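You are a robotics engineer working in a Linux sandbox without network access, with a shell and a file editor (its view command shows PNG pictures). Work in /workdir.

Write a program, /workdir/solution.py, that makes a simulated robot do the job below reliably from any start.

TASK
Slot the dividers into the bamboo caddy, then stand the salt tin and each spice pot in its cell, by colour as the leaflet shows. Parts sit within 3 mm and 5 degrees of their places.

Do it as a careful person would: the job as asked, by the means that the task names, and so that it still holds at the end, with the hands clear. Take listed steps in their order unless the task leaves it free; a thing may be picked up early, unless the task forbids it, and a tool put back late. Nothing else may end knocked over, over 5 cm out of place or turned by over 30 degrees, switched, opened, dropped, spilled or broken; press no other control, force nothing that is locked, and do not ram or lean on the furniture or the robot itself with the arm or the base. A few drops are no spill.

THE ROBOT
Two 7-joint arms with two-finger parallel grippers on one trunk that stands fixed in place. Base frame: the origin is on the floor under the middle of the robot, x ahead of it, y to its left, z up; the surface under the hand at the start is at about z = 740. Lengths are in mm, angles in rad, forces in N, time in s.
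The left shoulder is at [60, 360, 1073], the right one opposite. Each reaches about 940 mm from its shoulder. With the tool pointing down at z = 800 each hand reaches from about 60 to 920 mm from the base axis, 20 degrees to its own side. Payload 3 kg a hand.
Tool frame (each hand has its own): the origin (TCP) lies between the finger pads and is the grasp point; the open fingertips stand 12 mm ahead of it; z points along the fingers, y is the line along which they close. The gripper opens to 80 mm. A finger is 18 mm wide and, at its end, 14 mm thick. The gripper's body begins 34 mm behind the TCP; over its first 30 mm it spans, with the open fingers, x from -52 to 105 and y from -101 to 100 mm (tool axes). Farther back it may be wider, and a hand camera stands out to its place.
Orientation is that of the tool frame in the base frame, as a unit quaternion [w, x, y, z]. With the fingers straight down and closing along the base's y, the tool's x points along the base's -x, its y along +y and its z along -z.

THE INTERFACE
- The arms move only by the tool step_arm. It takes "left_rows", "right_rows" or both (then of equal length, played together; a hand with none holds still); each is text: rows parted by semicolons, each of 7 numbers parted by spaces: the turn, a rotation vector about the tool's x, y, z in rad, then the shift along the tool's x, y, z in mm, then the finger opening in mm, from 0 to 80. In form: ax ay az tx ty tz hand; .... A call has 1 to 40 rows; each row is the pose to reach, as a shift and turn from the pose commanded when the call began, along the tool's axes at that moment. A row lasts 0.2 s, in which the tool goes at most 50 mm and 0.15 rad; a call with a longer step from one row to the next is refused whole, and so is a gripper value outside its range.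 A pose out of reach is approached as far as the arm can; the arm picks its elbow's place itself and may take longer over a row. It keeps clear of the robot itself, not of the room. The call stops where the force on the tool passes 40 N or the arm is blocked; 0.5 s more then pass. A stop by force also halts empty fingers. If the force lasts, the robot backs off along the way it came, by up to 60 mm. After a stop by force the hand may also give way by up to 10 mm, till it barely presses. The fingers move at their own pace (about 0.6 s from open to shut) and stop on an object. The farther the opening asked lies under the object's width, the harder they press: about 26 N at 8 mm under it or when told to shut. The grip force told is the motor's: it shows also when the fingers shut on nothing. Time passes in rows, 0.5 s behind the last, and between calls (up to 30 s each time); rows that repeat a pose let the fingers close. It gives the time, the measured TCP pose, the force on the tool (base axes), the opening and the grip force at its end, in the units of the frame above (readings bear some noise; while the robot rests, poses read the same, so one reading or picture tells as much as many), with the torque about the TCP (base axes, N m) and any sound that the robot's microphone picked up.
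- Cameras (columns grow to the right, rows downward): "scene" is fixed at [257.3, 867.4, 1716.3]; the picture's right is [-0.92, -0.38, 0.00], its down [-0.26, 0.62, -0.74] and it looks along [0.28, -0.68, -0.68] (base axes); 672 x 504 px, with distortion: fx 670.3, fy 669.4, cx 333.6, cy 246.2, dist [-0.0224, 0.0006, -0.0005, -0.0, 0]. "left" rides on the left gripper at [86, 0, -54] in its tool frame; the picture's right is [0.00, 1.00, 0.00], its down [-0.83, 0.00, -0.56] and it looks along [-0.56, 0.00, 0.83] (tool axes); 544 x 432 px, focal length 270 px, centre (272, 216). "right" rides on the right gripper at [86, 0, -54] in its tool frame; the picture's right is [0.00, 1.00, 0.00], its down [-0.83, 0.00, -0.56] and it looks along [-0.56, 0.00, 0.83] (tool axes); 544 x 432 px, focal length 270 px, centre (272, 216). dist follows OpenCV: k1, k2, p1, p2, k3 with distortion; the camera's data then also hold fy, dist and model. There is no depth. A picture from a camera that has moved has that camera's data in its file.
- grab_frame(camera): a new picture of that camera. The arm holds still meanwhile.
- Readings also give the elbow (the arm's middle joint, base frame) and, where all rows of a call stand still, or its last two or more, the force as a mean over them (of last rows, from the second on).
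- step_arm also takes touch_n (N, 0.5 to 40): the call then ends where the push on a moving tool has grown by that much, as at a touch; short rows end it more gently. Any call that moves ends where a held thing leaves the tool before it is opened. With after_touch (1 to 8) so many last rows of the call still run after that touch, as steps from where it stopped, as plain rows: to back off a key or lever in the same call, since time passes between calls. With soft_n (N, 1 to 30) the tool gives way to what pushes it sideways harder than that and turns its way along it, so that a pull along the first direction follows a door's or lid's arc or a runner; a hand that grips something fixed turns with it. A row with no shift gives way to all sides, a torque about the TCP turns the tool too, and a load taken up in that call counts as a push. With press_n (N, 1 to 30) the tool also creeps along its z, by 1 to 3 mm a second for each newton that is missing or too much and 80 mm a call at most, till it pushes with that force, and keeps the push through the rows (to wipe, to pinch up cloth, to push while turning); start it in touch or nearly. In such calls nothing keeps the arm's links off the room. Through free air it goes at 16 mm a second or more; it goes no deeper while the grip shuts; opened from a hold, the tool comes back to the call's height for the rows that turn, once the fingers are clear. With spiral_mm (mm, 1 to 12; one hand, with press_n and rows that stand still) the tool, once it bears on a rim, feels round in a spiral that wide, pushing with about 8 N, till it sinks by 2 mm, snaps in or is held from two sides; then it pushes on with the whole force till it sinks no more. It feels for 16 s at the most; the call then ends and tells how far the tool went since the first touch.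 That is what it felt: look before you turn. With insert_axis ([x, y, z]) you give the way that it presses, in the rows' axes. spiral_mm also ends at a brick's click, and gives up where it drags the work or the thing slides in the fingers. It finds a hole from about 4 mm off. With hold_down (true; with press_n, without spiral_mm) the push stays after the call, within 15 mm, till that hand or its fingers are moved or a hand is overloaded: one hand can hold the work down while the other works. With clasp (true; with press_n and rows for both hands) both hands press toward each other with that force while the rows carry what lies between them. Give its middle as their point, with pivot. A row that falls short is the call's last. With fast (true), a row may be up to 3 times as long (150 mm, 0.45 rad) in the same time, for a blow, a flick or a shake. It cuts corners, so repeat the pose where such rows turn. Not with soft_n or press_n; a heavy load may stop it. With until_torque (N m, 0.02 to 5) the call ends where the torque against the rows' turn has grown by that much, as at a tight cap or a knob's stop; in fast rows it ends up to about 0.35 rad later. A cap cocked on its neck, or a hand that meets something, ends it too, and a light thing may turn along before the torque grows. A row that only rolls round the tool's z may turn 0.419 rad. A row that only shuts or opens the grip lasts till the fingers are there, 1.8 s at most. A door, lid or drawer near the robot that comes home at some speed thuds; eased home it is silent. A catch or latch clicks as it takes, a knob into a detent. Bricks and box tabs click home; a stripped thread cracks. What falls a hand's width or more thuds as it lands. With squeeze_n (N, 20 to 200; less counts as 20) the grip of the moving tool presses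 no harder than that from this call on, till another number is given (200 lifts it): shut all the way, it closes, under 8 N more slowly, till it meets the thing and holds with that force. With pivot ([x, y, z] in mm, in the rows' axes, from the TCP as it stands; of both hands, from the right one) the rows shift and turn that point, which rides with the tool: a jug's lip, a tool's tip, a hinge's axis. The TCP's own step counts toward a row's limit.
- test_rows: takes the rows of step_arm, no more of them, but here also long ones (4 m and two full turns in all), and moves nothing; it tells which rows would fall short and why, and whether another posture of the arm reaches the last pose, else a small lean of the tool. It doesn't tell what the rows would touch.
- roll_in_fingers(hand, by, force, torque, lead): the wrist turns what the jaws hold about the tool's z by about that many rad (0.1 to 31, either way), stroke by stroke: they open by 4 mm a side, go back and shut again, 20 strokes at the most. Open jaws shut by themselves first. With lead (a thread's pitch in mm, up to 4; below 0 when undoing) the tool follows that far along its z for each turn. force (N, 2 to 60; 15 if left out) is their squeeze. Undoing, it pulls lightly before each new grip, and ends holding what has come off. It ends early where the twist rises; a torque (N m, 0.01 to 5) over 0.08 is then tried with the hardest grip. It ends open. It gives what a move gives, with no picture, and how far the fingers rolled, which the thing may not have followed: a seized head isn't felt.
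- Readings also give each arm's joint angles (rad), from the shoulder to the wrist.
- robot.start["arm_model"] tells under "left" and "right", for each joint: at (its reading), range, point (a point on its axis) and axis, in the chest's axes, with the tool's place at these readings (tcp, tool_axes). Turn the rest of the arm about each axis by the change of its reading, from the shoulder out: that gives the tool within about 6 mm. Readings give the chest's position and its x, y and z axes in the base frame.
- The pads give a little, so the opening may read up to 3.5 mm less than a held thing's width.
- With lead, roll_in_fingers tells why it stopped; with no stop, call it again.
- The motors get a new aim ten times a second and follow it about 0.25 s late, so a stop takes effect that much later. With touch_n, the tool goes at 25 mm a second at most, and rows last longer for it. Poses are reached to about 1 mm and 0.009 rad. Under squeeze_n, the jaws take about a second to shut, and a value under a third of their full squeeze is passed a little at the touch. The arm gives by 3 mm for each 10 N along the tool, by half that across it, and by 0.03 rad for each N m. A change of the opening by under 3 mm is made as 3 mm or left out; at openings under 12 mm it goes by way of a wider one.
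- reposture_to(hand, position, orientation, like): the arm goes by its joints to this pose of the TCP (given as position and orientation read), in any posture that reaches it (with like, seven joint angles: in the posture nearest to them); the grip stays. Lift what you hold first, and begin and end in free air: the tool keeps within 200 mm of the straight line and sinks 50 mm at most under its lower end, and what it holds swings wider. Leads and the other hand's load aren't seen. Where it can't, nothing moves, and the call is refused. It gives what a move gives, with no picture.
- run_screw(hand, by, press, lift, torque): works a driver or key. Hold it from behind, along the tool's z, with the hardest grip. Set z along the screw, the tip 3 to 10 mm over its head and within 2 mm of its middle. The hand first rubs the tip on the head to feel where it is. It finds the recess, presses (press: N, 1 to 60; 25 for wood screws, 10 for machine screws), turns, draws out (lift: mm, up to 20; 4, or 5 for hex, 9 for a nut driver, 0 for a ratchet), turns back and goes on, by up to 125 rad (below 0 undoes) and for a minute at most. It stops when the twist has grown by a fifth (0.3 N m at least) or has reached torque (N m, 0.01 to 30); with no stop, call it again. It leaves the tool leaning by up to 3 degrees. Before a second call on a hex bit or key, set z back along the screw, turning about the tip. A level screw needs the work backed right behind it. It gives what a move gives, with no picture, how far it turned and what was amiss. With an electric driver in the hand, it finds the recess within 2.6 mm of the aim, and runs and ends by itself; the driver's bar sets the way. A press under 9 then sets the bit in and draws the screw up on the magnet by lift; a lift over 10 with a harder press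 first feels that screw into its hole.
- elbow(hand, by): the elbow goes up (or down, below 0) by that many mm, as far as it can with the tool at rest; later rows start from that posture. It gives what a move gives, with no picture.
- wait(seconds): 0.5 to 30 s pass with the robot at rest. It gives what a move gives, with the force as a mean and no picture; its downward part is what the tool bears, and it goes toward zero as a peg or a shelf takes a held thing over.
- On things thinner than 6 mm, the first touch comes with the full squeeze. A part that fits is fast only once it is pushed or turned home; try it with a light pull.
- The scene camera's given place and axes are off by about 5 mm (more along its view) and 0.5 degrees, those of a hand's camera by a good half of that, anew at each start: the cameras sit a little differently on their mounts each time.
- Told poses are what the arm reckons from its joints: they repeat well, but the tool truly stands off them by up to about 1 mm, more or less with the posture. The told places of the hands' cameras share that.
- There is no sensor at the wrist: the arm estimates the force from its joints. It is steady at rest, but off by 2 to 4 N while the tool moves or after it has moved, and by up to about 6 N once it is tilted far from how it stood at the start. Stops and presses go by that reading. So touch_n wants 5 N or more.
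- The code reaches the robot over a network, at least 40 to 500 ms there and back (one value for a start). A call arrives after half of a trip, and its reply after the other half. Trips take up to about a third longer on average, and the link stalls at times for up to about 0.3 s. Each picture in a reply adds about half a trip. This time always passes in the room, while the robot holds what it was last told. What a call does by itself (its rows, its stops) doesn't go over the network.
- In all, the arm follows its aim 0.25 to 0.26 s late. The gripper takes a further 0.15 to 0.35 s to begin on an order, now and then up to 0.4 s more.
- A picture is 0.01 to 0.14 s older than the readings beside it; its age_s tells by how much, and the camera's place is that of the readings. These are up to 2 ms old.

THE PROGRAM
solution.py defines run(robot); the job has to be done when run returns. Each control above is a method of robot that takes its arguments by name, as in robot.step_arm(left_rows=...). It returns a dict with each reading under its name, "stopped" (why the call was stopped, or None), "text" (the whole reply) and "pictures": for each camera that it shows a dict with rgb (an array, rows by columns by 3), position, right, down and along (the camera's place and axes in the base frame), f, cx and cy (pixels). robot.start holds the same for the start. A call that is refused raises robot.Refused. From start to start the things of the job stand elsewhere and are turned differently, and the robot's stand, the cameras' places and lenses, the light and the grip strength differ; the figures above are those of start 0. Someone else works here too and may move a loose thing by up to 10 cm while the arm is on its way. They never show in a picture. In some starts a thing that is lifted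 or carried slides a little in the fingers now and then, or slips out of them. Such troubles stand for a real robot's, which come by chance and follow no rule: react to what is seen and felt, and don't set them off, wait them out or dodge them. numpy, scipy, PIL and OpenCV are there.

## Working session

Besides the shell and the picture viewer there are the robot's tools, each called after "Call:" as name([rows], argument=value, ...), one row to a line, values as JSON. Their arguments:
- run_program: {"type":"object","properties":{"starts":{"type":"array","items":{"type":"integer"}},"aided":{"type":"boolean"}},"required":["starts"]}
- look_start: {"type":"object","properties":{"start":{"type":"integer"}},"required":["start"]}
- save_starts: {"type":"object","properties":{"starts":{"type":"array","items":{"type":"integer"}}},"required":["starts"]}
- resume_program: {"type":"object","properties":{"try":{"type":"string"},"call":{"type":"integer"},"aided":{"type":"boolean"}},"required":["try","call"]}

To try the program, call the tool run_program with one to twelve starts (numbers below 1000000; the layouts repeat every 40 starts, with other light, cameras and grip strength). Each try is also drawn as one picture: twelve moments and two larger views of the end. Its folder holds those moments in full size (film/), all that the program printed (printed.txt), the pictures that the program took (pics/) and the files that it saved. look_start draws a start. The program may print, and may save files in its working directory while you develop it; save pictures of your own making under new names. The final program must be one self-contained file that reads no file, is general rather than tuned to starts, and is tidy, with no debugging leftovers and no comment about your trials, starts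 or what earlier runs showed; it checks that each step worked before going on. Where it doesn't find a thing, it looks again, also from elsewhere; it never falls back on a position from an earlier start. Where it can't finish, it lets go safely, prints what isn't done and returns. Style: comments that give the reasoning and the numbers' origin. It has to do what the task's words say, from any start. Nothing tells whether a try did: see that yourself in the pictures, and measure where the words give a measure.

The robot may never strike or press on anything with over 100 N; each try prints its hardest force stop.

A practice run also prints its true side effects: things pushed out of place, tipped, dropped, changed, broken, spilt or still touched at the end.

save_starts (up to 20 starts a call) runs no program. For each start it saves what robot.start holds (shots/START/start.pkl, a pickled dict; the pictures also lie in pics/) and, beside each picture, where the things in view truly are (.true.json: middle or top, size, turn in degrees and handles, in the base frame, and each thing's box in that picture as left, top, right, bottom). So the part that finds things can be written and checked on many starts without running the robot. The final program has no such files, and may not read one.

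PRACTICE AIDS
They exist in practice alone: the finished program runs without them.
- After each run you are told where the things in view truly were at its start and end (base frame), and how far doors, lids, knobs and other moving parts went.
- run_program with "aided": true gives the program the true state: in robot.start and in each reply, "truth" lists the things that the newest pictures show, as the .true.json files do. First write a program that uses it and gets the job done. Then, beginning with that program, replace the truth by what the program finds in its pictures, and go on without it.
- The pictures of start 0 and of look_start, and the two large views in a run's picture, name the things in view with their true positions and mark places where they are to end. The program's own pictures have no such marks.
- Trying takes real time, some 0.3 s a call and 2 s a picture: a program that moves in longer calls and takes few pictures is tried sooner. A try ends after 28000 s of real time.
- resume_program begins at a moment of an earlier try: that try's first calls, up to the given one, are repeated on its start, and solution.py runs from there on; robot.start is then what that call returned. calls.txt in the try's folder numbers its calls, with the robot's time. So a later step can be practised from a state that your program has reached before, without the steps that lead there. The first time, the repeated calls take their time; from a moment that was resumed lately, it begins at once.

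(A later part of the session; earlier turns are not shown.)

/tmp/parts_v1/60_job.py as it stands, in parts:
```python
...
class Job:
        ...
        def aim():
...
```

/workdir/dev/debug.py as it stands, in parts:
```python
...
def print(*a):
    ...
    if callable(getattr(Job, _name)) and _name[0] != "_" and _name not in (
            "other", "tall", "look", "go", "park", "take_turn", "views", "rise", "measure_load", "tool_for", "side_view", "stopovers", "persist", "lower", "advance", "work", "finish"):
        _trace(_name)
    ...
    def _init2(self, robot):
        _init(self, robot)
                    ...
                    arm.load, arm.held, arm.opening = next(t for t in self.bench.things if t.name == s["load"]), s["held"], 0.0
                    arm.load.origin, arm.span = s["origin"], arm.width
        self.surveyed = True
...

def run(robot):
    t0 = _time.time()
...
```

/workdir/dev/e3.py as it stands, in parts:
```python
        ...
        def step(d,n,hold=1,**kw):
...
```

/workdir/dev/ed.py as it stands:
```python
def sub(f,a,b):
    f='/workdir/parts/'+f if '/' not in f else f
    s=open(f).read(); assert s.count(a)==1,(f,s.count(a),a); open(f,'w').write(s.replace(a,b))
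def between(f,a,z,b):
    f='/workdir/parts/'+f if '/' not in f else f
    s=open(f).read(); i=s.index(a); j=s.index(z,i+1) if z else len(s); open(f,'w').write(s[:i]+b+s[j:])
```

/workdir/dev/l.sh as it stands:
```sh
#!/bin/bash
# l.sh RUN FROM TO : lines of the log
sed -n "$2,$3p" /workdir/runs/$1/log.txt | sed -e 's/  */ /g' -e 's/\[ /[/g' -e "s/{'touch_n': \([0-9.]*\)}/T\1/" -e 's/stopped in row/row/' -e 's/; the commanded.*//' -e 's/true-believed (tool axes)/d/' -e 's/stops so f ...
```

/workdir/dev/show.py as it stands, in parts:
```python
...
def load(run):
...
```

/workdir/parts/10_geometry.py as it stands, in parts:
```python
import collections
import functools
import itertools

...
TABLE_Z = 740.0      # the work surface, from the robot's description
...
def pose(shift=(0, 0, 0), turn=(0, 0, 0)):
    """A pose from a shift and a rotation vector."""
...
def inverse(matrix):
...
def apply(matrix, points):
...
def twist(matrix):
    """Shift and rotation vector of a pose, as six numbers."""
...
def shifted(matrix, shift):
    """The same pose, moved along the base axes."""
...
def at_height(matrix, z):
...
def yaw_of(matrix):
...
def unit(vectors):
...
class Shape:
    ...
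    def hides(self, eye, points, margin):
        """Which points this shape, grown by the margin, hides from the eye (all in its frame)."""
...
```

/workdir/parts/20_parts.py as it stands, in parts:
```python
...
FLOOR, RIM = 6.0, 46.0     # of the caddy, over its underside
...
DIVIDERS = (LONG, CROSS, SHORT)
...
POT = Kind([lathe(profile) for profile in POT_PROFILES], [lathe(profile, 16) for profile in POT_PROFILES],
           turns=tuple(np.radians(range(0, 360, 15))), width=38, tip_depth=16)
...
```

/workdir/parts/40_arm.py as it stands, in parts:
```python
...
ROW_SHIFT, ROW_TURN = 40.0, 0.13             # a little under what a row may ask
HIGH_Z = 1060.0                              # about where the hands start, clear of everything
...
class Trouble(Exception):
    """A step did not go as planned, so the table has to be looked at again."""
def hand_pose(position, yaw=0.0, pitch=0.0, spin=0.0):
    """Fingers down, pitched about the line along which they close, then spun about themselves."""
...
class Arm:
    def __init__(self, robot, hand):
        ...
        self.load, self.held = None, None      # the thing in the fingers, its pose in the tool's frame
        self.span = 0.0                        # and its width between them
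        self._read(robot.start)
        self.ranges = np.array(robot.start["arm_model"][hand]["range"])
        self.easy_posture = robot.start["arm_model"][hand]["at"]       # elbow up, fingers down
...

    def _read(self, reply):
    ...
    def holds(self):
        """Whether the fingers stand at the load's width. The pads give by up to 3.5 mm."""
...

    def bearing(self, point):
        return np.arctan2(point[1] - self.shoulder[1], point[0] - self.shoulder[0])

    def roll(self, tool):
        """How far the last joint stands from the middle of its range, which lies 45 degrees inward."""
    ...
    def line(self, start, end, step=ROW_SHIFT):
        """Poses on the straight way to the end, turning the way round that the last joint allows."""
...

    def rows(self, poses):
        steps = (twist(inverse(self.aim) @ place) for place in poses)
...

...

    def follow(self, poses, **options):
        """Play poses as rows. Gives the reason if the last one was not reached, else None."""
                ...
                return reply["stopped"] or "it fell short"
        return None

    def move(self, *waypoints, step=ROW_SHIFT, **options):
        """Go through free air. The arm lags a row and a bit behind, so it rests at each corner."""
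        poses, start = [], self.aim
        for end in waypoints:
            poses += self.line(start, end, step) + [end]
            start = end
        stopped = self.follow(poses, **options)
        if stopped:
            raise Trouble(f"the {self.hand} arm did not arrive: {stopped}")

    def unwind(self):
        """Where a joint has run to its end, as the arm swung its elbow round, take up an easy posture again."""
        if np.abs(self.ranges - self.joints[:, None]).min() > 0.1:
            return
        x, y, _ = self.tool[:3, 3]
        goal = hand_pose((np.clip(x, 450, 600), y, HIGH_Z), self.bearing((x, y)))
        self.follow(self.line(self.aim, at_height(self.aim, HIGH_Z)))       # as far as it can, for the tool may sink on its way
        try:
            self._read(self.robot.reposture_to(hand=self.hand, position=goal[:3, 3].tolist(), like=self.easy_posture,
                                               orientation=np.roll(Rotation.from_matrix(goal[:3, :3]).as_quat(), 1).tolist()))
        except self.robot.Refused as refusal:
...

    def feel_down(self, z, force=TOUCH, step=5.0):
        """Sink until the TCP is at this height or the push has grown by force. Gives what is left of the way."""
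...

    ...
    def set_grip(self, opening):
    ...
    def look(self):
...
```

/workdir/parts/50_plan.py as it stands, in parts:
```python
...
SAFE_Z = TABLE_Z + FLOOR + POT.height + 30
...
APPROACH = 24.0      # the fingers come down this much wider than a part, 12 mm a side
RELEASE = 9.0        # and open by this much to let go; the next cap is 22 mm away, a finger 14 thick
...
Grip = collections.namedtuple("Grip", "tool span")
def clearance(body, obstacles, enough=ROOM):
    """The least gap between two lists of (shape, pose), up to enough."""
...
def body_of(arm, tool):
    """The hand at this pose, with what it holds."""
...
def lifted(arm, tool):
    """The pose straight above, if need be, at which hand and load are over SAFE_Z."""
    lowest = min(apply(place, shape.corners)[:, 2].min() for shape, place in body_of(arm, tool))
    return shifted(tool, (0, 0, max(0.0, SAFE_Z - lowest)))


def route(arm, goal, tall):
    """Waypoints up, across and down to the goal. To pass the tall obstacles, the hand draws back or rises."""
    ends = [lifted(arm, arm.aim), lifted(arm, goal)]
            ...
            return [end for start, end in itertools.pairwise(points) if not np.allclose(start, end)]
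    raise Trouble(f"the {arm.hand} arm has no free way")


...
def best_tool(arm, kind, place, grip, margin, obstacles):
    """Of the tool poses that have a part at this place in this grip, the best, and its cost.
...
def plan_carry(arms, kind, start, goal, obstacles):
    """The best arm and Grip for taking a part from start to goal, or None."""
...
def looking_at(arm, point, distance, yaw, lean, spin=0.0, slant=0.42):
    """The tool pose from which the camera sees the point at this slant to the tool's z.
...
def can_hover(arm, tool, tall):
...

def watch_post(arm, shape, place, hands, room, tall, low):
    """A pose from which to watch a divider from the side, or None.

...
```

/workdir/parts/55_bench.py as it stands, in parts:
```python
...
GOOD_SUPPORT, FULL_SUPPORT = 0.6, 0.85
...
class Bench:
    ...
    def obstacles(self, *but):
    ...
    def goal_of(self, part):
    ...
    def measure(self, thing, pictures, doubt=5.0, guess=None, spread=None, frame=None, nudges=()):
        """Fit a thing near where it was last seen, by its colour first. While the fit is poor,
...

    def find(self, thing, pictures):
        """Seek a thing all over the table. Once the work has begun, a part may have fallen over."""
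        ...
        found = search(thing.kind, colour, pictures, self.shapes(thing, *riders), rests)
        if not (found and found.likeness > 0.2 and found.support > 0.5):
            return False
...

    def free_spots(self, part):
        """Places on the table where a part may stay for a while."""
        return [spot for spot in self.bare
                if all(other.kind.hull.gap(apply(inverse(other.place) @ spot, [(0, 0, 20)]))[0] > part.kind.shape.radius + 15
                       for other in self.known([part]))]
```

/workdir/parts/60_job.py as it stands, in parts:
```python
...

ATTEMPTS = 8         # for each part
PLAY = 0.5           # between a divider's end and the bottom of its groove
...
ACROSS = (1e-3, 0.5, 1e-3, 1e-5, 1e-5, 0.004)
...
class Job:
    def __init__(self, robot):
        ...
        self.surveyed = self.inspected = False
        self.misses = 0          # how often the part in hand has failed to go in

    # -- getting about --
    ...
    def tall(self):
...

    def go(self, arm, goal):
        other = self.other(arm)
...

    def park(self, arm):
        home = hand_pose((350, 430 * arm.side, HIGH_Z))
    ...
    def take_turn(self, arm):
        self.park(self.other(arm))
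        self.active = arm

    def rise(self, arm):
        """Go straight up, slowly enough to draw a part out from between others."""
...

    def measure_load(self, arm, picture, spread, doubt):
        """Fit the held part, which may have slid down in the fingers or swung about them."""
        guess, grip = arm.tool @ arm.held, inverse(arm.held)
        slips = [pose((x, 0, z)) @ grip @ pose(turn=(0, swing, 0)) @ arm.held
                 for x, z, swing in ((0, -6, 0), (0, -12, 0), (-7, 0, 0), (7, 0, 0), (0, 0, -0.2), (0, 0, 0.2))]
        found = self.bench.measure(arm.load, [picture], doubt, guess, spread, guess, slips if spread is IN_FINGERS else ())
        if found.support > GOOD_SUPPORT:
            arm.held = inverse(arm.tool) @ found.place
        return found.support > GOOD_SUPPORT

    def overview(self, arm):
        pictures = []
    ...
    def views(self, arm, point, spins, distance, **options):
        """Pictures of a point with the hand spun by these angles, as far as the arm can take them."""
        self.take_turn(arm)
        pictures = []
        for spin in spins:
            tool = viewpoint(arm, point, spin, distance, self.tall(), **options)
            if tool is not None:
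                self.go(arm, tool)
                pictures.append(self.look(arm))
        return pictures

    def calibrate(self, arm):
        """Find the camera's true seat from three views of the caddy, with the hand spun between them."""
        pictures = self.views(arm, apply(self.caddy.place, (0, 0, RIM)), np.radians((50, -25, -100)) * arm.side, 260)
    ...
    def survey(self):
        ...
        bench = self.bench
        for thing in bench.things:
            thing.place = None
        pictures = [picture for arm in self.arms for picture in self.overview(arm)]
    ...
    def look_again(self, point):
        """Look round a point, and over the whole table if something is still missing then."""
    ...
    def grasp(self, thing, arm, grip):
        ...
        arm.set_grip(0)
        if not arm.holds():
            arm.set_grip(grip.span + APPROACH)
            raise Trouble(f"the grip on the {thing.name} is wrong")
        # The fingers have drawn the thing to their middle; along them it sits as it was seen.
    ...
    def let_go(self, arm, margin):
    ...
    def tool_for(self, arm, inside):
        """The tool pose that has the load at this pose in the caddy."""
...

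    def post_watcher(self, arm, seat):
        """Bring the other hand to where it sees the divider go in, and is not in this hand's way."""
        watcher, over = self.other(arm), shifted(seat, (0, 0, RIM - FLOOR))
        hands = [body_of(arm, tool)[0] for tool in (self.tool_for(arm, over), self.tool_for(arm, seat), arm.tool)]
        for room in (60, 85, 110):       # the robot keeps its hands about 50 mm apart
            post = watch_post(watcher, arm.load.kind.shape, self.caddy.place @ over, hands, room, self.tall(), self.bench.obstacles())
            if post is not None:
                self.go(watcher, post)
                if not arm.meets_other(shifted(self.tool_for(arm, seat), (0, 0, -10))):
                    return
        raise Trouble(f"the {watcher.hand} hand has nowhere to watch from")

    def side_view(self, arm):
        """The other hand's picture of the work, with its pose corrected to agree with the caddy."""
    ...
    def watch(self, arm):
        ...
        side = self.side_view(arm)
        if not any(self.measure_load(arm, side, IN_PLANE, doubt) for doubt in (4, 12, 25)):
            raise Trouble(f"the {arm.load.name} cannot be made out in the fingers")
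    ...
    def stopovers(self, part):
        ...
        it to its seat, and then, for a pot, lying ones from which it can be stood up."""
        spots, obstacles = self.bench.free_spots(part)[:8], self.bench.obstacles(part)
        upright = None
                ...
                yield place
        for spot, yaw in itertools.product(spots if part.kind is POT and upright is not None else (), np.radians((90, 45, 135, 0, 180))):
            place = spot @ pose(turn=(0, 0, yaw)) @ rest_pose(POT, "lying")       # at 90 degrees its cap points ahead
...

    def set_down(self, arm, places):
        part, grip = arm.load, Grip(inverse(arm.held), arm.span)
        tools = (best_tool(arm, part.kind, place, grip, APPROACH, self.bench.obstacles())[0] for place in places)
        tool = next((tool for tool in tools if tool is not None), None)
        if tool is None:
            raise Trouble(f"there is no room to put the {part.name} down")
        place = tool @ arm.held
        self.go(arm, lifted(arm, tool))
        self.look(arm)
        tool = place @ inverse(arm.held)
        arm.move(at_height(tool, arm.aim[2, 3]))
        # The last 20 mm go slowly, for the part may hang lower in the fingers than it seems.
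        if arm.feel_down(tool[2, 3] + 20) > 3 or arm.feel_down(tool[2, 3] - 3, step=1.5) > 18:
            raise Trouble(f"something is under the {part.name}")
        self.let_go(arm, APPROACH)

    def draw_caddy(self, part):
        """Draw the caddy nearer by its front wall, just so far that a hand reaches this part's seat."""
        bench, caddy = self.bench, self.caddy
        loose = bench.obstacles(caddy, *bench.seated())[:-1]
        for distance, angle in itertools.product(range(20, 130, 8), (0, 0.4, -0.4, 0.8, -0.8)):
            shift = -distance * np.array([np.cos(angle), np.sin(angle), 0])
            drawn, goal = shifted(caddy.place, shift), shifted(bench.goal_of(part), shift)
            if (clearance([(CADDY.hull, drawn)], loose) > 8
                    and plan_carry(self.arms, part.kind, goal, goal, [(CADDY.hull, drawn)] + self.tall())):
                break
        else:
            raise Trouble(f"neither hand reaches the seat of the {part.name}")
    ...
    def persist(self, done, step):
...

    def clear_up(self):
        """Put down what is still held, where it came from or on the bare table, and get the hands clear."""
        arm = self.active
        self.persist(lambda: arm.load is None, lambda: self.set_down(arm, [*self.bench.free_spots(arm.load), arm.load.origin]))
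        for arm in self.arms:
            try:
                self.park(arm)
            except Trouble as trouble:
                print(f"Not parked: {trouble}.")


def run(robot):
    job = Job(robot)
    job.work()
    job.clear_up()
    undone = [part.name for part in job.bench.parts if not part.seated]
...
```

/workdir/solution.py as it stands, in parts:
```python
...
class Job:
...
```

```bash
cd /workdir && cp -r parts dev/parts_020 && cat > /tmp/e.py <<'E'
exec(open('/workdir/dev/ed.py').read())
# ---- arm
sub('40_arm.py','''        self.span = 0.0                        # and its width between them
''','''        self.span = 0.0                        # and its width between them
        self.bite = 0.0                        # the opening that was read as they closed on it
''')
between('40_arm.py','    def rows(self, poses):','    def follow(','''    def path(self, waypoints, step=ROW_SHIFT):
        """Poses along the waypoints. The arm lags a row and a bit behind, so it rests at each corner."""
        return [place for start, end in itertools.pairwise((self.aim, *waypoints)) for place in (*self.line(start, end, step), end)]

    def rows(self, poses):
        steps = (twist(inverse(self.aim) @ place) for place in poses)
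        text = "; ".join(" ".join(f"{value:.5f}" for value in (*step[3:], *step[:3], self.opening)) for step in steps)
        return {self.hand + "_rows": text}

    def passes(self, waypoints, other, goal):
        """Whether the robot would let this arm go by the waypoints, and then the other one to its goal."""
        first, then = self.path(waypoints)[::-3][::-1], other.path([goal], 20)
        rows = self.rows(first + first[-1:] * len(then)) | other.rows([other.aim] * len(first) + then)
        return "would meet" not in self.robot.test_rows(**rows)["text"]

''')
between('40_arm.py','    def move(self','    def feel_down(','''    def move(self, *waypoints, step=ROW_SHIFT, **options):
        """Go through free air."""
        stopped = self.follow(self.path(waypoints, step), **options)
        if stopped:
            raise Trouble(f"the {self.hand} arm did not arrive: {stopped}")

    def unwind(self, margin=0.1):
        """Take up an easy posture again if a joint is all but at its end, or within the margin
        for the three that wind up as the arm swings its elbow round."""
        if (np.abs(self.ranges - self.joints[:, None]).min(1) > (margin, 0.1, margin, 0.1, margin, 0.1, 0.1)).all():
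            return
        x, y, _ = self.tool[:3, 3]
        goal = hand_pose((np.clip(x, 450, 600), y, HIGH_Z), self.bearing((x, y)))
        self.follow(self.line(self.aim, at_height(self.aim, HIGH_Z)))       # as far as it can, for the tool may sink on its way
        with contextlib.suppress(self.robot.Refused):       # then nothing has moved, and it goes on as it is
            self._read(self.robot.reposture_to(hand=self.hand, position=goal[:3, 3].tolist(), like=self.easy_posture,
                                               orientation=np.roll(Rotation.from_matrix(goal[:3, :3]).as_quat(), 1).tolist()))
            self.aim = self.tool

''')
sub('10_geometry.py','import collections\n','import collections\nimport contextlib\n')
# ---- plan
sub('50_plan.py','''    """Waypoints up, across and down to the goal. To pass the tall obstacles, the hand draws back or rises."""''',
'''    """Waypoints up, across and down to the goal, or None. To pass the tall obstacles, the hand draws back or rises."""''')
sub('50_plan.py','''    raise Trouble(f"the {arm.hand} arm has no free way")
''','''    return None
''')
between('50_plan.py','def watch_post(',None,'''def watch_posts(arm, worker, place, blockers):
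    """Poses from which to watch the worker's divider at this place from the side, best first.

    They lie as low as is safe, to see under the hand that works, and at least 25 degrees to this
    arm's side of the other, for straight behind a hand lies its forearm. The best show the most
    of the upright edges, which tell where the divider is along its length.
    """
    shape = worker.load.kind.shape
    uprights = apply(place, shape.points[np.abs(shape.tangents[:, 2]) > 0.9])
    centre = apply(place, shape.centre)
    posts = []
    for distance, degrees in itertools.product(range(230, 451, 20), range(-60, 61, 10)):
        yaw = arm.bearing(centre) + np.radians(degrees)
        if arm.side * (worker.bearing(centre) - yaw) < np.radians(25):
            continue
        tool = looking_at(arm, centre, distance, yaw, np.radians(45), slant=0.7)
        eye, shown = apply(tool, arm.camera.told_seat[:3, 3]), np.ones(len(uprights), bool)
        for other, where in blockers:
            shown &= ~other.hides(apply(inverse(where), eye), apply(inverse(where), uprights), 2)
        posts.append((shown.mean() * np.sin(yaw - yaw_of(place)) ** 2 / distance * (1 - (degrees / 130) ** 2), tool))
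    return [tool for _, tool in sorted(posts, key=lambda post: -post[0])]
''')
# ---- bench
sub('55_bench.py','''    def find(self, thing, pictures):''','''    def find(self, thing, pictures, support=0.5):''')
sub('55_bench.py','found.support > 0.5):','found.support > support):')
between('55_bench.py','    def free_spots(',None,'''    def free_spots(self, part):
        """Upright poses on the table where a part may stay for a while, with room for the fingers round it."""
        others = self.obstacles(part)[:-1]
        for spot, yaw in itertools.product(self.bare, (0,) if part.kind is POT else (0, np.pi / 2)):
            place = spot @ pose(turn=(0, 0, yaw))
            if clearance([(part.kind.hull, place)], others, 45) >= 45:
                yield place
''')
# ---- job
f='60_job.py'
sub(f,'ATTEMPTS = 8 ','ATTEMPTS = 10')
between(f,'    def go(self','    def park(','''    def way(self, arm, goal):
        other = self.other(arm)
        return route(arm, goal, self.tall() + body_of(other, other.tool))

    def go(self, arm, goal):
        waypoints = self.way(arm, goal)
        if waypoints is None:
            raise Trouble(f"the {arm.hand} arm has no free way")
        arm.move(*waypoints)

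''')
sub(f,'''        self.park(self.other(arm))
        self.active = arm
''','''        """Get the other arm out of the way. A carry across the table may wind a joint up by 1 rad."""
        self.park(self.other(arm))
        self.active = arm
        if arm.load is None:
            arm.unwind(1.0)
''')
between(f,'    def measure_load(','    def overview(','''    def measure_load(self, arm, picture, spread, doubt):
        """Fit the held part, which may have slid down in the fingers or swung about them."""
        guess, grip = arm.tool @ arm.held, inverse(arm.held)
        slips = [pose((x, 0, z)) @ grip @ pose(turn=(0, swing, 0)) @ arm.held
                 for x, z, swing in ((0, -6, 0), (0, -12, 0), (-7, 0, 0), (7, 0, 0), (0, 0, -0.2), (0, 0, 0.2))]
        found = self.bench.measure(arm.load, [picture], doubt, guess, spread, guess, () if spread is ACROSS else slips)
        if found.support > GOOD_SUPPORT:
            arm.held = inverse(arm.tool) @ found.place
        return found.support > GOOD_SUPPORT

''')
sub(f,'''        for thing in bench.things:
            if not bench.find(thing, pictures) and''','''        for thing in bench.things:        # as yet the two cameras' edges may agree no better than chance
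            if not bench.find(thing, pictures, 0.3) and''')
sub(f,'''        self.misses = 0
        self.rise(arm)''','''        arm.bite, self.misses = arm.width, 0
        self.rise(arm)''')
between(f,'    def post_watcher(','    def side_view(','''    def post_watcher(self, arm, seat):
        """Bring the other hand to where it sees the divider go in, and is not in this hand's way."""
        watcher, over = self.other(arm), shifted(seat, (0, 0, RIM - FLOOR))
        hands = [body_of(arm, tool)[0] for tool in (self.tool_for(arm, over), self.tool_for(arm, seat), arm.tool)]
        room = 45 + 15 * self.misses       # the robot keeps its hands 45 mm apart; each miss calls for another view
        for post in watch_posts(watcher, arm, self.caddy.place @ over, hands[:1] + self.bench.obstacles()):
            if clearance(body_of(watcher, post), hands, room) >= room and can_hover(watcher, post, self.tall()):
                waypoints = self.way(watcher, post)
                if waypoints and watcher.passes(waypoints, arm, shifted(self.tool_for(arm, seat), (0, 0, -15))):
                    return watcher.move(*waypoints)
        raise Trouble(f"the {watcher.hand} hand has nowhere to watch from")

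''')
sub(f,'for doubt in (4, 12, 25))','for doubt in (4, 12))')
sub(f,'''        self.take_turn(arm)
        tool, _ = best_tool(arm, part.kind, bench.goal_of(part), Grip(inverse(arm.held), arm.span), RELEASE, bench.obstacles())
        if tool is None or (self.misses > 2 and part.kind not in DIVIDERS):
            return self.set_down(arm, self.stopovers(part))
        self.misses += 1
        seat = inverse(self.caddy.place) @ tool @ arm.held
        self.go(arm, lifted(arm, tool))
''','''        self.take_turn(arm)
        tool, _ = best_tool(arm, part.kind, bench.goal_of(part), Grip(inverse(arm.held), arm.span), RELEASE, bench.obstacles())
        if tool is not None:
            self.go(arm, lifted(arm, tool))
        # On a corner the pads give more than on a face; else the opening is steady to 0.2 mm.
        dangling = part.kind in DIVIDERS and arm.width < arm.bite - 0.6
        if tool is None or dangling or self.misses > (4 if part.kind in DIVIDERS else 2):
            return self.set_down(arm, self.stopovers(part))
        self.misses += 1
        seat = inverse(self.caddy.place) @ tool @ arm.held
''')
between(f,'''        spots, obstacles = self.bench.free_spots(part)[:8]''','''        for spot, yaw in itertools.product(spots if part.kind is POT''','''        spots, obstacles = list(itertools.islice(self.bench.free_spots(part), 12)), self.bench.obstacles(part)
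        upright = None
        for place in spots:
            if plan_carry(self.arms, part.kind, place, self.bench.goal_of(part), obstacles):
                upright = place if upright is None else upright
                yield place
''')
between(f,'    def set_down(','    def draw_caddy(','''    def set_down(self, arm, places):
        """Put the load down at the first of these poses that the hand can reach."""
        part, grip = arm.load, Grip(inverse(arm.held), arm.span)
        self.take_turn(arm)
        tools = (best_tool(arm, part.kind, place, grip, APPROACH, self.bench.obstacles())[0] for place in places)
        tool = next((tool for tool in tools if tool is not None), None)
        if tool is None:
            raise Trouble(f"there is no room to put the {part.name} down")
        place = tool @ arm.held
        self.go(arm, lifted(arm, tool))
        self.look(arm)
        tool = place @ inverse(arm.held)
        arm.move(at_height(tool, arm.aim[2, 3]))
        # A divider that dangles touches early, with its far end. Drawn aside, it swings level.
        for _ in range(6 if part.kind in DIVIDERS else 0):
            if arm.feel_down(tool[2, 3] + 20) < 3:
                break
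            arm.move(shifted(arm.aim, 15 * unit((tool - place)[:3, 3] * (1, 1, 0))), step=5)
        # The last 20 mm go slowly, for the part may hang lower in the fingers than it seems.
        if arm.feel_down(tool[2, 3] + 20) > 3 or arm.feel_down(tool[2, 3] - 3, step=1.5) > 22:
            raise Trouble(f"something is under the {part.name}")
        self.let_go(arm, APPROACH)
        if part.kind in DIVIDERS:       # it may have slid far along its length, which a fit would not show
            part.place = None
            self.look_again(place[:3, 3])

''')
sub(f,'''        if not arm.holds():
            arm.load = None
        for each''','''        arm.set_grip(arm.opening)
        if arm.width < 2:        # shut on nothing
            arm.load = None
        elif arm.load and not arm.holds():        # it sits otherwise now, but must not be dropped
            arm.span = arm.width
        for each''')
between(f,'    def clear_up(','def run(','''    def clear_up(self):
        """Put down what is still held, on the bare table or where it came from, and get the hands clear."""
        arm = self.active
        self.persist(lambda: arm.load is None, lambda: self.set_down(arm, [*self.bench.free_spots(arm.load), arm.load.origin]))
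        for arm in self.arms:
            try:
                if arm.load:       # as a last resort, on whatever lies under it
                    arm.feel_down(TABLE_Z + 15)
                    self.let_go(arm, APPROACH)
                self.park(arm)
            except Trouble as trouble:
                print(f"Not parked: {trouble}.")


''')
E
python /tmp/e.py && sed -i 's/"other", "tall", "look", "go",/"other", "tall", "look", "go", "way",/' dev/debug.py && sed -i 's/arm.load.origin, arm.span = s\["origin"\], arm.width/arm.load.origin, arm.span, arm.bite = s["origin"], arm.load.kind.width, 6.1/' dev/debug.py && ./build.sh && grep -n "PIC 23\|#6[0-3] " runs/020_start14/log.txt | cut -c1-60; sed -n 58,66p runs/020_start14/calls.txt | cut -c1-100
```

```text
1797 lines
139:  #60 t117.8 l n2 last[-0 -0 0 0 0 0 0]  [733.4, 349.3, 
140:  #61 t120.2 l n9 last[-0 -0 0 0.023 0.202 -114 0]  [733
142:  #62 t122.2 l n6 last[0.001 -0.003 0.549 26.7 -180 -0.2
143:  #63 PIC 23 left held cross divider: true-believed (too
58 116.0 s step_arm
59 116.1 s grab_frame
60 117.8 s step_arm
61 120.2 s step_arm
62 122.2 s step_arm
63 122.3 s grab_frame
64 127.2 s step_arm
65 127.4 s test_rows
66 128.4 s step_arm
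```

```bash
cd /workdir && cat > /tmp/e.py <<'E'
exec(open('/workdir/dev/ed.py').read())
sub('40_arm.py','''    def bearing(self, point):''','''    def dangles(self):
        """Whether a divider has slid till it hangs by a corner. On that the pads give more than
        on its face; otherwise the opening is steady to 0.2 mm."""
        return self.load is not None and self.load.kind in DIVIDERS and self.width < self.bite - 0.6

    def bearing(self, point):''')
sub('50_plan.py','''    return shifted(tool, (0, 0, max(0.0, SAFE_Z - lowest)))''','''    if arm.dangles():
        lowest = tool[2, 3] - 2 * arm.load.kind.shape.radius
    return shifted(tool, (0, 0, max(0.0, SAFE_Z - lowest)))''')
f='60_job.py'
sub(f,'''        # On a corner the pads give more than on a face; else the opening is steady to 0.2 mm.
        dangling = part.kind in DIVIDERS and arm.width < arm.bite - 0.6
        if tool is None or dangling or''','''        if tool is None or arm.dangles() or''')
sub(f,'''            arm.move(shifted(arm.aim, 15 * unit((tool - place)[:3, 3] * (1, 1, 0))), step=5)''',
'''            aside = unit((tool - place)[:3, 3] * (1, 1, 0)) * part.kind.shape.radius / 4
            arm.move(shifted(arm.aim, aside), step=5)''')
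E
python /tmp/e.py && ./build.sh resume 020_start14 23
```

```text
resume at call 63 - 1
1803 lines
```

Call:
resume_program(try="020_start14", call=63, aided=true)

```text
start 14: the program ran to its end; ended at 548 s after 192 calls; force stops 0; side effects: none; picture: runs/021_start14/film.png
truly, at the start (base frame, mm): bamboo caddy middle [739.0, 119.0, 763.0], turned -98.0 degrees; long divider middle [713.0, 438.0, 768.0], turned 24.0 degrees; cross divider middle [685.0, 377.0, 768.0], turned 24.0 degrees; cross divider middle [703.0, 336.0, 768.0], turned 24.0 degrees; short divider middle [816.0, 410.0, 768.0], turned 24.0 degrees; paprika pot middle [600.0, -152.0, 783.0], turned -38.0 degrees; turmeric pot middle [808.0, -103.0, 783.0], turned -56.0 degrees; oregano pot middle [710.0, -215.0, 783.0], turned -86.0 degrees; cumin pot middle [485.0, 141.0, 783.0], turned -162.0 degrees; pepper pot middle [707.0, -104.0, 783.0], turned -71.0 degrees; juniper pot middle [583.0, -59.0, 783.0], turned 92.0 degrees; sea salt tin middle [569.0, 200.0, 781.0], turned 83.0 degrees; pulp strainer middle [645.0, -330.0, 755.0], turned -90.0 degrees; divider holder middle [731.0, 397.0, 749.0], turned -66.0 degrees
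truly, at the end (base frame, mm): bamboo caddy middle [740.0, 118.0, 763.0], turned -98.0 degrees; long divider middle [740.0, 118.0, 766.0], turned -98.0 degrees; cross divider middle [685.0, 377.0, 768.0], turned 24.0 degrees; cross divider middle [438.0, 1.0, 760.0], turned 0.0 degrees; short divider middle [816.0, 410.0, 768.0], turned 24.0 degrees; paprika pot middle [600.0, -152.0, 783.0], turned -38.0 degrees; turmeric pot middle [808.0, -103.0, 783.0], turned -56.0 degrees; oregano pot middle [710.0, -215.0, 783.0], turned -86.0 degrees; cumin pot middle [485.0, 141.0, 783.0], turned -162.0 degrees; pepper pot middle [707.0, -104.0, 783.0], turned -71.0 degrees; juniper pot middle [583.0, -59.0, 783.0], turned 92.0 degrees; sea salt tin middle [569.0, 200.0, 781.0], turned 83.0 degrees; drip dish middle [605.0, -475.0, 749.0], turned -90.0 degrees; pulp strainer middle [645.0, -330.0, 755.0], turned -90.0 degrees
Trying again: something is under the left cross divider.
Trying again: something is under the left cross divider.
Trying again: something is under the left cross divider.
Trying again: something is under the left cross divider.
Trying again: something is under the left cross divider.
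Trying again: something is under the left cross divider.
Trying again: something is under the left cross divider.
Trying again: something is under the left cross divider.
Trying again: something is under the left cross divider.
Trying again: something is under the left cross divider.
Trying again: something is under the left cross divider.
Trying again: something is under the left cross divider.
Trying again: something is under the left cross divider.
Trying again: something is under the left cross divider.
Trying again: something is under the left cross divider.
Trying again: something is under the left cross divider.
Trying again: something is under the left cross divider.
Trying again: something is under the left cross divider.
Trying again: something is under the left cross divider.
Trying again: something is under the left cross divider.
Not done. Not in the caddy: left cross divider, right cross divider, short divider, salt tin, black pot, blue pot, red pot, yellow pot, green pot, orange pot
[192 calls, 38 pictures, robot 547.5 s, real 913 s]
```

```bash
cd /workdir && W=190 dev/l.sh 021_start14 1 60 | sed 's/ q\[[^]]*\]//' | grep -v "fit "
```

```text
PUT left
 #1 t124.4 l n6 last[-0.003 -0.002 0.001 0.631 -0.282 -98.1 0] [779.9, 173.1, 990.0] w 4.9 F [1.0, -0.2, -0.1] 
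SET_DOWN left 
 #2 t127.8 l n10 last[0.001 -0 -0.141 266 -213 -0.626 0] [486.5, -0.4, 988.5] w 4.9 F [1.2, 0.3, -0.6] 
 #3 PIC 0 left held cross divider: d [-11.15 -0.66 53.3 ] tilt 45
 #4 t129.1 l n2 last[0 -0 0 0 0 0 0] [486.4, -0.2, 988.4] w 4.9 F [1.1, 0.1, -0.4] 
 #5 t137.8 l n40 last[-0 -0 0 0.429 0 199 0] T7.0 [487.0, 0.4, 789.6] w 4.6 F [-0.6, -0.5, 1.3] 
 #6 t138.7 l n1 last[-0 -0 0 -0 -0 -0.037 0] T7.0 [487.2, 0.5, 789.8] w 4.6 F [-0.6, -0.5, 0.8] 
 #7 t140.1 l n16 last[-0 -0 0 0.05 0 23.2 0] T7.0 [487.3, 0.4, 789.4] w 4.6 F [-1.1, -0.2, 0.8] STOP row 4 (left hand) touch
PRINT Trying again: something is under the left cross divider.
RECOVER
 #8 t141.1 l n2 last[-0 -0 0 0 0 0 0] [487.2, 0.4, 789.4] w 4.6 F [-1.3, -0.1, 0.4] 
 #9 t144.8 l n15 last[-0 -0 0 -1.6 0.799 -200 0] [488.1, 0.7, 989.4] w 4.6 F [1.4, -0.6, -1.7] 
 #10 PIC 1 left held cross divider: d [16.18 0.6 20.98] tilt 2
PUT left
 #11 t148.1 l n10 last[0.004 0.006 0.143 -293 172 3.04 0] [781.4, 173.0, 988.6] w 4.6 F [0.5, 0.0, -0.7] 
SET_DOWN left 
 #12 t151.5 l n10 last[0.001 -0 -0.141 266 -213 -0.626 0] [487.1, 0.5, 989.2] w 4.6 F [0.1, -0.1, -0.8] 
 #13 PIC 2 left held cross divider: d [12.9 0.46 29.4 ] tilt 10
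 #14 t152.8 l n2 last[0 -0 0 0 0 0 0] [487.6, 0.8, 989.1] w 4.6 F [0.2, -0.1, -1.1] 
 #15 t161.5 l n40 last[-0 -0 0 0.43 0 199 0] T7.0 [487.2, -0.0, 789.9] w 4.6 F [-0.1, -0.4, -0.1] 
 #16 t162.4 l n1 last[-0 -0 0 0.001 0 0.263 0] T7.0 [487.1, -0.0, 790.1] w 4.6 F [-0.3, -0.1, -0.2] 
 #17 t163.8 l n16 last[-0 -0 0 0.051 0 23.5 0] T7.0 [486.7, -0.1, 789.8] w 4.6 F [0.1, 0.0, -0.5] STOP row 4 (left hand) touch
PRINT Trying again: something is under the left cross divider.
RECOVER
 #18 t164.8 l n2 last[-0 0 -0 0 -0 0 0] [486.8, -0.1, 789.8] w 4.6 F [0.0, 0.2, -1.3] 
 #19 t168.5 l n15 last[-0 0 -0 -0.399 0.4 -200 0] [487.3, 0.7, 989.4] w 4.6 F [0.9, -0.1, -1.8] 
 #20 PIC 3 left held cross divider: d [16.44 0.23 22.54] tilt 2
PUT left
 #21 t171.8 l n10 last[0.001 0 0.137 -293 175 0.935 0] [780.9, 174.2, 988.0] w 4.6 F [0.8, 0.2, -0.7] 
SET_DOWN left 
 #22 t175.1 l n10 last[0.001 -0 -0.141 266 -213 -0.626 0] [488.0, 1.1, 989.2] w 4.6 F [0.7, -0.5, 0.0] 
 #23 PIC 4 left held cross divider: d [15.94 0.55 22.45] tilt 2
 #24 t176.4 l n2 last[0 -0 0 0 0 0 0] [488.0, 1.0, 989.2] w 4.6 F [0.5, -0.7, -0.8] 
 #25 t185.1 l n40 last[-0 -0 0 0.43 0 200 0] T7.0 [488.0, 0.0, 790.6] w 4.6 F [1.2, -1.3, 0.6] 
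 #26 t186.0 l n1 last[-0 -0 0 0.002 0 0.963 0] T7.0 [487.8, 0.1, 789.9] w 4.6 F [1.8, -1.5, 0.7] 
 #27 t187.3 l n16 last[-0 -0 0 0.05 0 23.3 0] T7.0 [487.5, 0.0, 789.9] w 4.6 F [0.8, -1.4, -1.5] STOP row 3 (left hand) touch
PRINT Trying again: something is under the left cross divider.
RECOVER
 #28 t188.4 l n2 last[0 -0 -0 0 -0 0 0] [487.7, -0.1, 789.9] w 4.6 F [0.6, -1.0, -1.2] 
 #29 t192.1 l n15 last[0 -0 -0 0.4 -0.399 -200 0] [486.8, 0.8, 989.3] w 4.6 F [0.5, -0.6, -2.3] 
 #30 PIC 5 left held cross divider: d [17.05 0.68 20.66] tilt 0
PUT left
 #31 t195.2 l n10 last[-0.003 -0.004 0.143 -293 173 -0.932 0] [780.2, 173.8, 989.8] w 4.6 F [0.5, 0.9, -1.5] 
SET_DOWN left 
 #32 t198.5 l n10 last[0.001 -0 -0.141 266 -213 -0.626 0] [486.7, 0.6, 989.4] w 4.6 F [0.6, 0.2, -1.4] 
 #33 PIC 6 left held cross divider: d [16.79 0.7 20.06] tilt 1
 #34 t199.9 l n2 last[0 -0 0 0 0 0 0] [486.9, 0.5, 989.0] w 4.6 F [0.6, 0.4, -2.1] 
 #35 t208.6 l n40 last[-0 -0 0 0.43 0 199 0] T7.0 [486.9, 0.3, 790.0] w 4.6 F [-0.1, -0.2, -1.2] 
 #36 t209.4 l n1 last[-0 -0 0 0.001 0 0.363 0] T7.0 [487.0, 0.4, 790.1] w 4.6 F [0.2, -0.4, -1.1] 
 #37 t210.8 l n16 last[-0 -0 0 0.051 0 23.5 0] T7.0 [487.1, 0.1, 789.9] w 4.6 F [0.6, -0.2, -1.1] STOP row 3 (left hand) touch
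PRINT Trying again: something is under the left cross divider.
RECOVER
 #38 t211.8 l n2 last[-0 0 -0 0 0 0 0] [487.2, 0.1, 789.9] w 4.6 F [0.4, -0.6, -0.7] 
 #39 t215.5 l n15 last[-0 0 -0 -0.399 0.4 -200 0] [487.0, 0.6, 989.5] w 4.6 F [0.8, -0.8, -2.1] 
 #40 PIC 7 left held cross divider: d [17.1 0.41 19.56] tilt 1
```

```bash
cd /workdir && cat > /tmp/e.py <<'E'
exec(open('/workdir/dev/ed.py').read())
f='60_job.py'
between(f,'        # A divider that dangles touches early','        self.let_go(arm, APPROACH)','''        early = tool[2, 3] + part.kind.tip_depth + 4       # where it would touch if it hung by the very fingertips
        # A divider that dangles may touch even sooner, with its far end. Drawn aside, it swings level.
        for _ in range(6 if part.kind in DIVIDERS else 1):
            if arm.feel_down(early) < 3:
                break
            arm.move(shifted(arm.aim, unit((tool - place)[:3, 3] * (1, 1, 0)) * part.kind.shape.radius / 4), step=5)
        else:
            raise Trouble(f"something is under the {part.name}")
        arm.feel_down(tool[2, 3] - 3, step=1.5)
''')
sub(f,'''        for _ in range(6 if part.kind in DIVIDERS else 1):
            if arm.feel_down(early) < 3:
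                break
            arm.move(shifted(arm.aim, unit((tool - place)[:3, 3] * (1, 1, 0)) * part.kind.shape.radius / 4), step=5)
        else:
            raise Trouble(f"something is under the {part.name}")
''','''        draws = 6 if part.kind in DIVIDERS else 0
        while arm.feel_down(early) > 3:
            if draws == 0:
                raise Trouble(f"something is under the {part.name}")
            arm.move(shifted(arm.aim, unit((tool - place)[:3, 3] * (1, 1, 0)) * part.kind.shape.radius / 4), step=5)
            draws -= 1
''')
E
python /tmp/e.py && ./build.sh resume 020_start14 23
```

```text
resume at call 63 - 1
1803 lines
```

Call:
resume_program(try="020_start14", call=63, aided=true)

```text
start 14: the program ran to its end; ended at 454 s after 187 calls; force stops 0; side effects: none; picture: runs/022_start14/film.png
truly, at the start (base frame, mm): bamboo caddy middle [739.0, 119.0, 763.0], turned -98.0 degrees; long divider middle [713.0, 438.0, 768.0], turned 24.0 degrees; cross divider middle [685.0, 377.0, 768.0], turned 24.0 degrees; cross divider middle [703.0, 336.0, 768.0], turned 24.0 degrees; short divider middle [816.0, 410.0, 768.0], turned 24.0 degrees; paprika pot middle [600.0, -152.0, 783.0], turned -38.0 degrees; turmeric pot middle [808.0, -103.0, 783.0], turned -56.0 degrees; oregano pot middle [710.0, -215.0, 783.0], turned -86.0 degrees; cumin pot middle [485.0, 141.0, 783.0], turned -162.0 degrees; pepper pot middle [707.0, -104.0, 783.0], turned -71.0 degrees; juniper pot middle [583.0, -59.0, 783.0], turned 92.0 degrees; sea salt tin middle [569.0, 200.0, 781.0], turned 83.0 degrees; pulp strainer middle [645.0, -330.0, 755.0], turned -90.0 degrees; divider holder middle [731.0, 397.0, 749.0], turned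 -66.0 degrees
truly, at the end (base frame, mm): bamboo caddy middle [740.0, 118.0, 763.0], turned -98.0 degrees; long divider middle [740.0, 117.0, 766.0], turned -98.0 degrees; cross divider middle [731.0, 58.0, 766.0], turned -8.0 degrees; cross divider middle [748.0, 177.0, 766.0], turned -8.0 degrees; short divider middle [819.0, 348.0, 748.0], turned -23.0 degrees; paprika pot middle [600.0, -152.0, 783.0], turned -38.0 degrees; turmeric pot middle [808.0, -103.0, 783.0], turned -56.0 degrees; oregano pot middle [710.0, -215.0, 783.0], turned -86.0 degrees; cumin pot middle [485.0, 141.0, 783.0], turned -162.0 degrees; pepper pot middle [707.0, -104.0, 783.0], turned -71.0 degrees; juniper pot middle [583.0, -59.0, 783.0], turned 92.0 degrees; sea salt tin middle [569.0, 200.0, 781.0], turned 83.0 degrees; drip dish middle [605.0, -475.0, 749.0], turned -90.0 degrees; pulp strainer middle [645.0, -330.0, 755.0], turned -90.0 degrees
Trying again: the left arm did not arrive: stopped in row 4 (left hand): the held thing left the tool; the commanded pose is now the measured one.
Trying again: the left arm did not arrive: stopped in row 6 (left hand): the held thing left the tool; the commanded pose is now the measured one.
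Trying again: the left arm did not arrive: stopped in row 7 (left hand): the held thing left the tool; the commanded pose is now the measured one.
Trying again: neither hand can take the short divider.
Trying again: neither hand can take the short divider.
Trying again: neither hand can take the short divider.
Trying again: neither hand can take the short divider.
Trying again: neither hand can take the short divider.
Trying again: neither hand can take the short divider.
Trying again: neither hand can take the short divider.
Trying again: neither hand can take the short divider.
Trying again: neither hand can take the short divider.
Not done. Not in the caddy: short divider, salt tin, black pot, blue pot, red pot, yellow pot, green pot, orange pot
[187 calls, 63 pictures, robot 454.4 s, real 629 s]
```

```bash
cd /workdir && W=190 dev/l.sh 022_start14 1 600 | sed 's/ q\[[^]]*\]//' | grep "^[A-Z]\|search\|STOP row.*held" | grep -v "WATCH\|PRESS\|LET_GO\|CHECK" | head -70
```

```text
PUT left
SET_DOWN left 
LOOK_AGAIN 
 search cross walnut pics[1, 2] 1.2s L0.91 S0.94 n400 lean 0 at [439.46 0.14 739.89] -0
PICK left cross divider left 
GRASP left cross divider left 
 #19 t164.1 l n10 last[0 0 -0 -0.009 -0.061 -122 0] [471.6, 0.8, 823.1] w 0.0 F [-0.1, -0.7, -1.6] STOP row 4 (left hand): the held thing left the tool
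PRINT Trying again: the left arm did not arrive: row 4 (left hand): the held thing left the tool
RECOVER
LOOK_AGAIN 
 search cross walnut pics[5, 6] 1.0s L0.91 S0.95 n405 lean 0 at [443.45 0.59 739.97] -0
PICK left cross divider left 
GRASP left cross divider left 
PUT left
SLOT left 
PICK right cross divider left 
GRASP right cross divider left 
 #66 t243.4 l n9 last[-0 -0 0 -0.012 0.001 -113 0] [656.4, 365.0, 852.5] w 0.0 F [-0.2, -0.5, -1.7] STOP row 6 (left hand): the held thing left the tool
PRINT Trying again: the left arm did not arrive: row 6 (left hand): the held thing left the tool
RECOVER
LOOK_AGAIN 
 search cross walnut pics[20, 21] 1.1s L0.87 S0.89 n366 lean 0 at [680.8 375.18 747.95] 23
PICK right cross divider left 
GRASP right cross divider left 
PUT left
SLOT left 
FACE_SHORT short divider
PICK short divider left 
GRASP short divider left 
 #114 t325.1 l n9 last[-0 0 -0 -0.017 -0.137 -114 0] [816.4, 409.8, 872.4] w 0.0 F [-0.3, -0.8, -2.2] STOP row 7 (left hand): the held thing left the tool
PRINT Trying again: the left arm did not arrive: row 7 (left hand): the held thing left the tool
RECOVER
LOOK_AGAIN 
 search short walnut pics[36, 37] 1.3s L0.90 S0.76 n244 lean 90 at [828.74 366.28 743.22] -23
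FACE_SHORT short divider
PRINT Trying again: neither hand can take the short divider.
RECOVER
LOOK_AGAIN 
FACE_SHORT short divider
PRINT Trying again: neither hand can take the short divider.
RECOVER
LOOK_AGAIN 
FACE_SHORT short divider
PRINT Trying again: neither hand can take the short divider.
RECOVER
LOOK_AGAIN 
FACE_SHORT short divider
PRINT Trying again: neither hand can take the short divider.
RECOVER
LOOK_AGAIN 
FACE_SHORT short divider
PRINT Trying again: neither hand can take the short divider.
RECOVER
LOOK_AGAIN 
FACE_SHORT short divider
PRINT Trying again: neither hand can take the short divider.
RECOVER
LOOK_AGAIN 
FACE_SHORT short divider
PRINT Trying again: neither hand can take the short divider.
RECOVER
LOOK_AGAIN 
FACE_SHORT short divider
PRINT Trying again: neither hand can take the short divider.
RECOVER
LOOK_AGAIN 
FACE_SHORT short divider
PRINT Trying again: neither hand can take the short divider.
CLEAR_UP
PRINT Not done. Not in the caddy: short divider, salt tin, black pot, blue pot, red pot, yellow pot, green pot, orange pot
```

View /workdir/runs/022_start14/film.png

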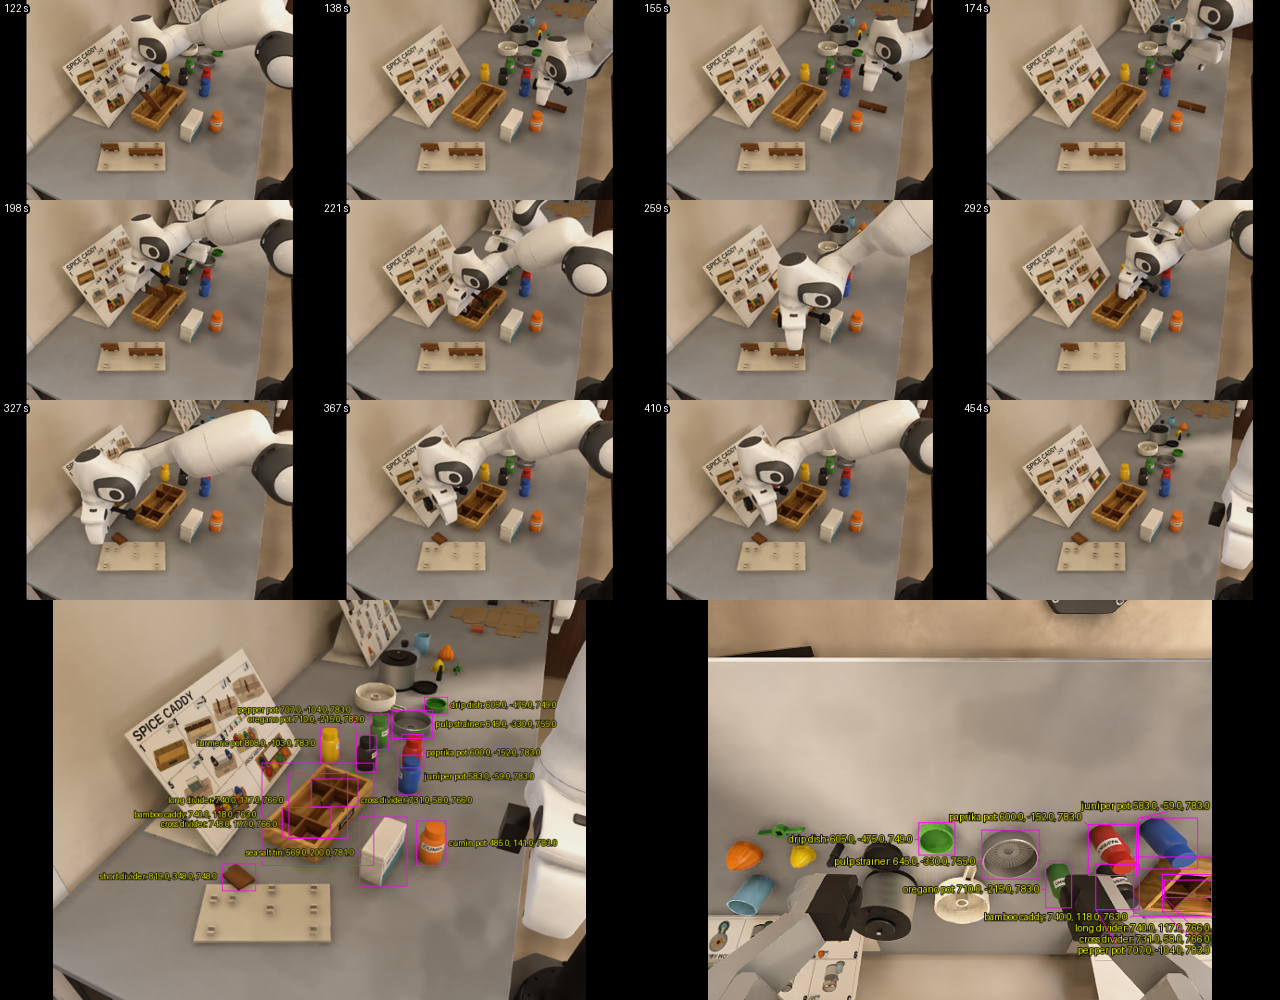

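```bash
cd /workdir && python - <<'E'
import json,glob
f=sorted(glob.glob('shots/0/pics/*scene*.true.json'))[0]
d=json.load(open(f)); d=d if isinstance(d,list) else d[list(d)[0]]
for t in d:
    if 'divider' in t['name']: print(t)
E
cat > dev/x1.py <<'E'

def run(robot):
    import pickle, random
    job = Job(robot); rnd = random.Random(int(robot.start["left_position"][0] * 10))
    def truth():
        return [t for t in robot.grab_frame(camera="scene")["truth"] if "divider" in t["name"] and "holder" not in t["name"]]
    T = [t for t in robot.start["truth"] if "divider" in t["name"] and "holder" not in t["name"]]
    arm = job.arms[0 if T[0]["centre"][1] > 0 else 1]
    job.take_turn(arm)
    for t0 in T:
        kind = dict(long=LONG, cross=CROSS, short=SHORT)[t0["name"].split()[0]]
        t = t0
        for n in range(3):
            place = pose((t["centre"][0], t["centre"][1], t["centre"][2] - 20), (0, 0, np.radians(t["yaw"])))
            plan = plan_carry([arm], kind, place, place, [(TABLE, np.eye(4))])
            if not plan: break
            tool = place @ plan[1].tool
            arm.opening = 30
            job.go(arm, lifted(arm, tool)); arm.move(shifted(tool, (0, 0, 40)))
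            if arm.feel_down(tool[2, 3]) > 3: job.rise(arm); break
            arm.set_grip(0)
            h = rnd.uniform(45, 115)
            arm.follow(arm.line(arm.aim, shifted(arm.aim, (0, 0, h)), 15) + [shifted(arm.aim, (0, 0, h))])
            arm.set_grip(12); arm.set_grip(12)
            job.rise(arm); job.park(arm)
            now = [u for u in truth() if u["name"] == t0["name"]]
            if not now: print("lost"); break
            u = min(now, key=lambda u: np.linalg.norm(np.array(u["centre"]) - t["centre"]) + 99 * any(o is not t0 and o["centre"] == u["centre"] for o in T))
            print(t0["name"][:5], f"h{h:.0f}", np.round(np.array(u["centre"]) - t["centre"])[:2], u["centre"][2], "tilt", u["tilt"], "dyaw", round(u["yaw"] - t["yaw"]))
            t = u
            if u["tilt"] > 3: break
    hold = np.mean([t["centre"] for t in T], axis=0)
    arm.opening = 80
    job.views(arm, hold, np.radians((20, -70)) * arm.side, 260)
E
./build.sh final && cat dev/x1.py >> solution.py
```

```text
1639 linesTraceback (most recent call last):
  File "<stdin>", line 4, in <module>
TypeError: 'float' object is not iterable
```

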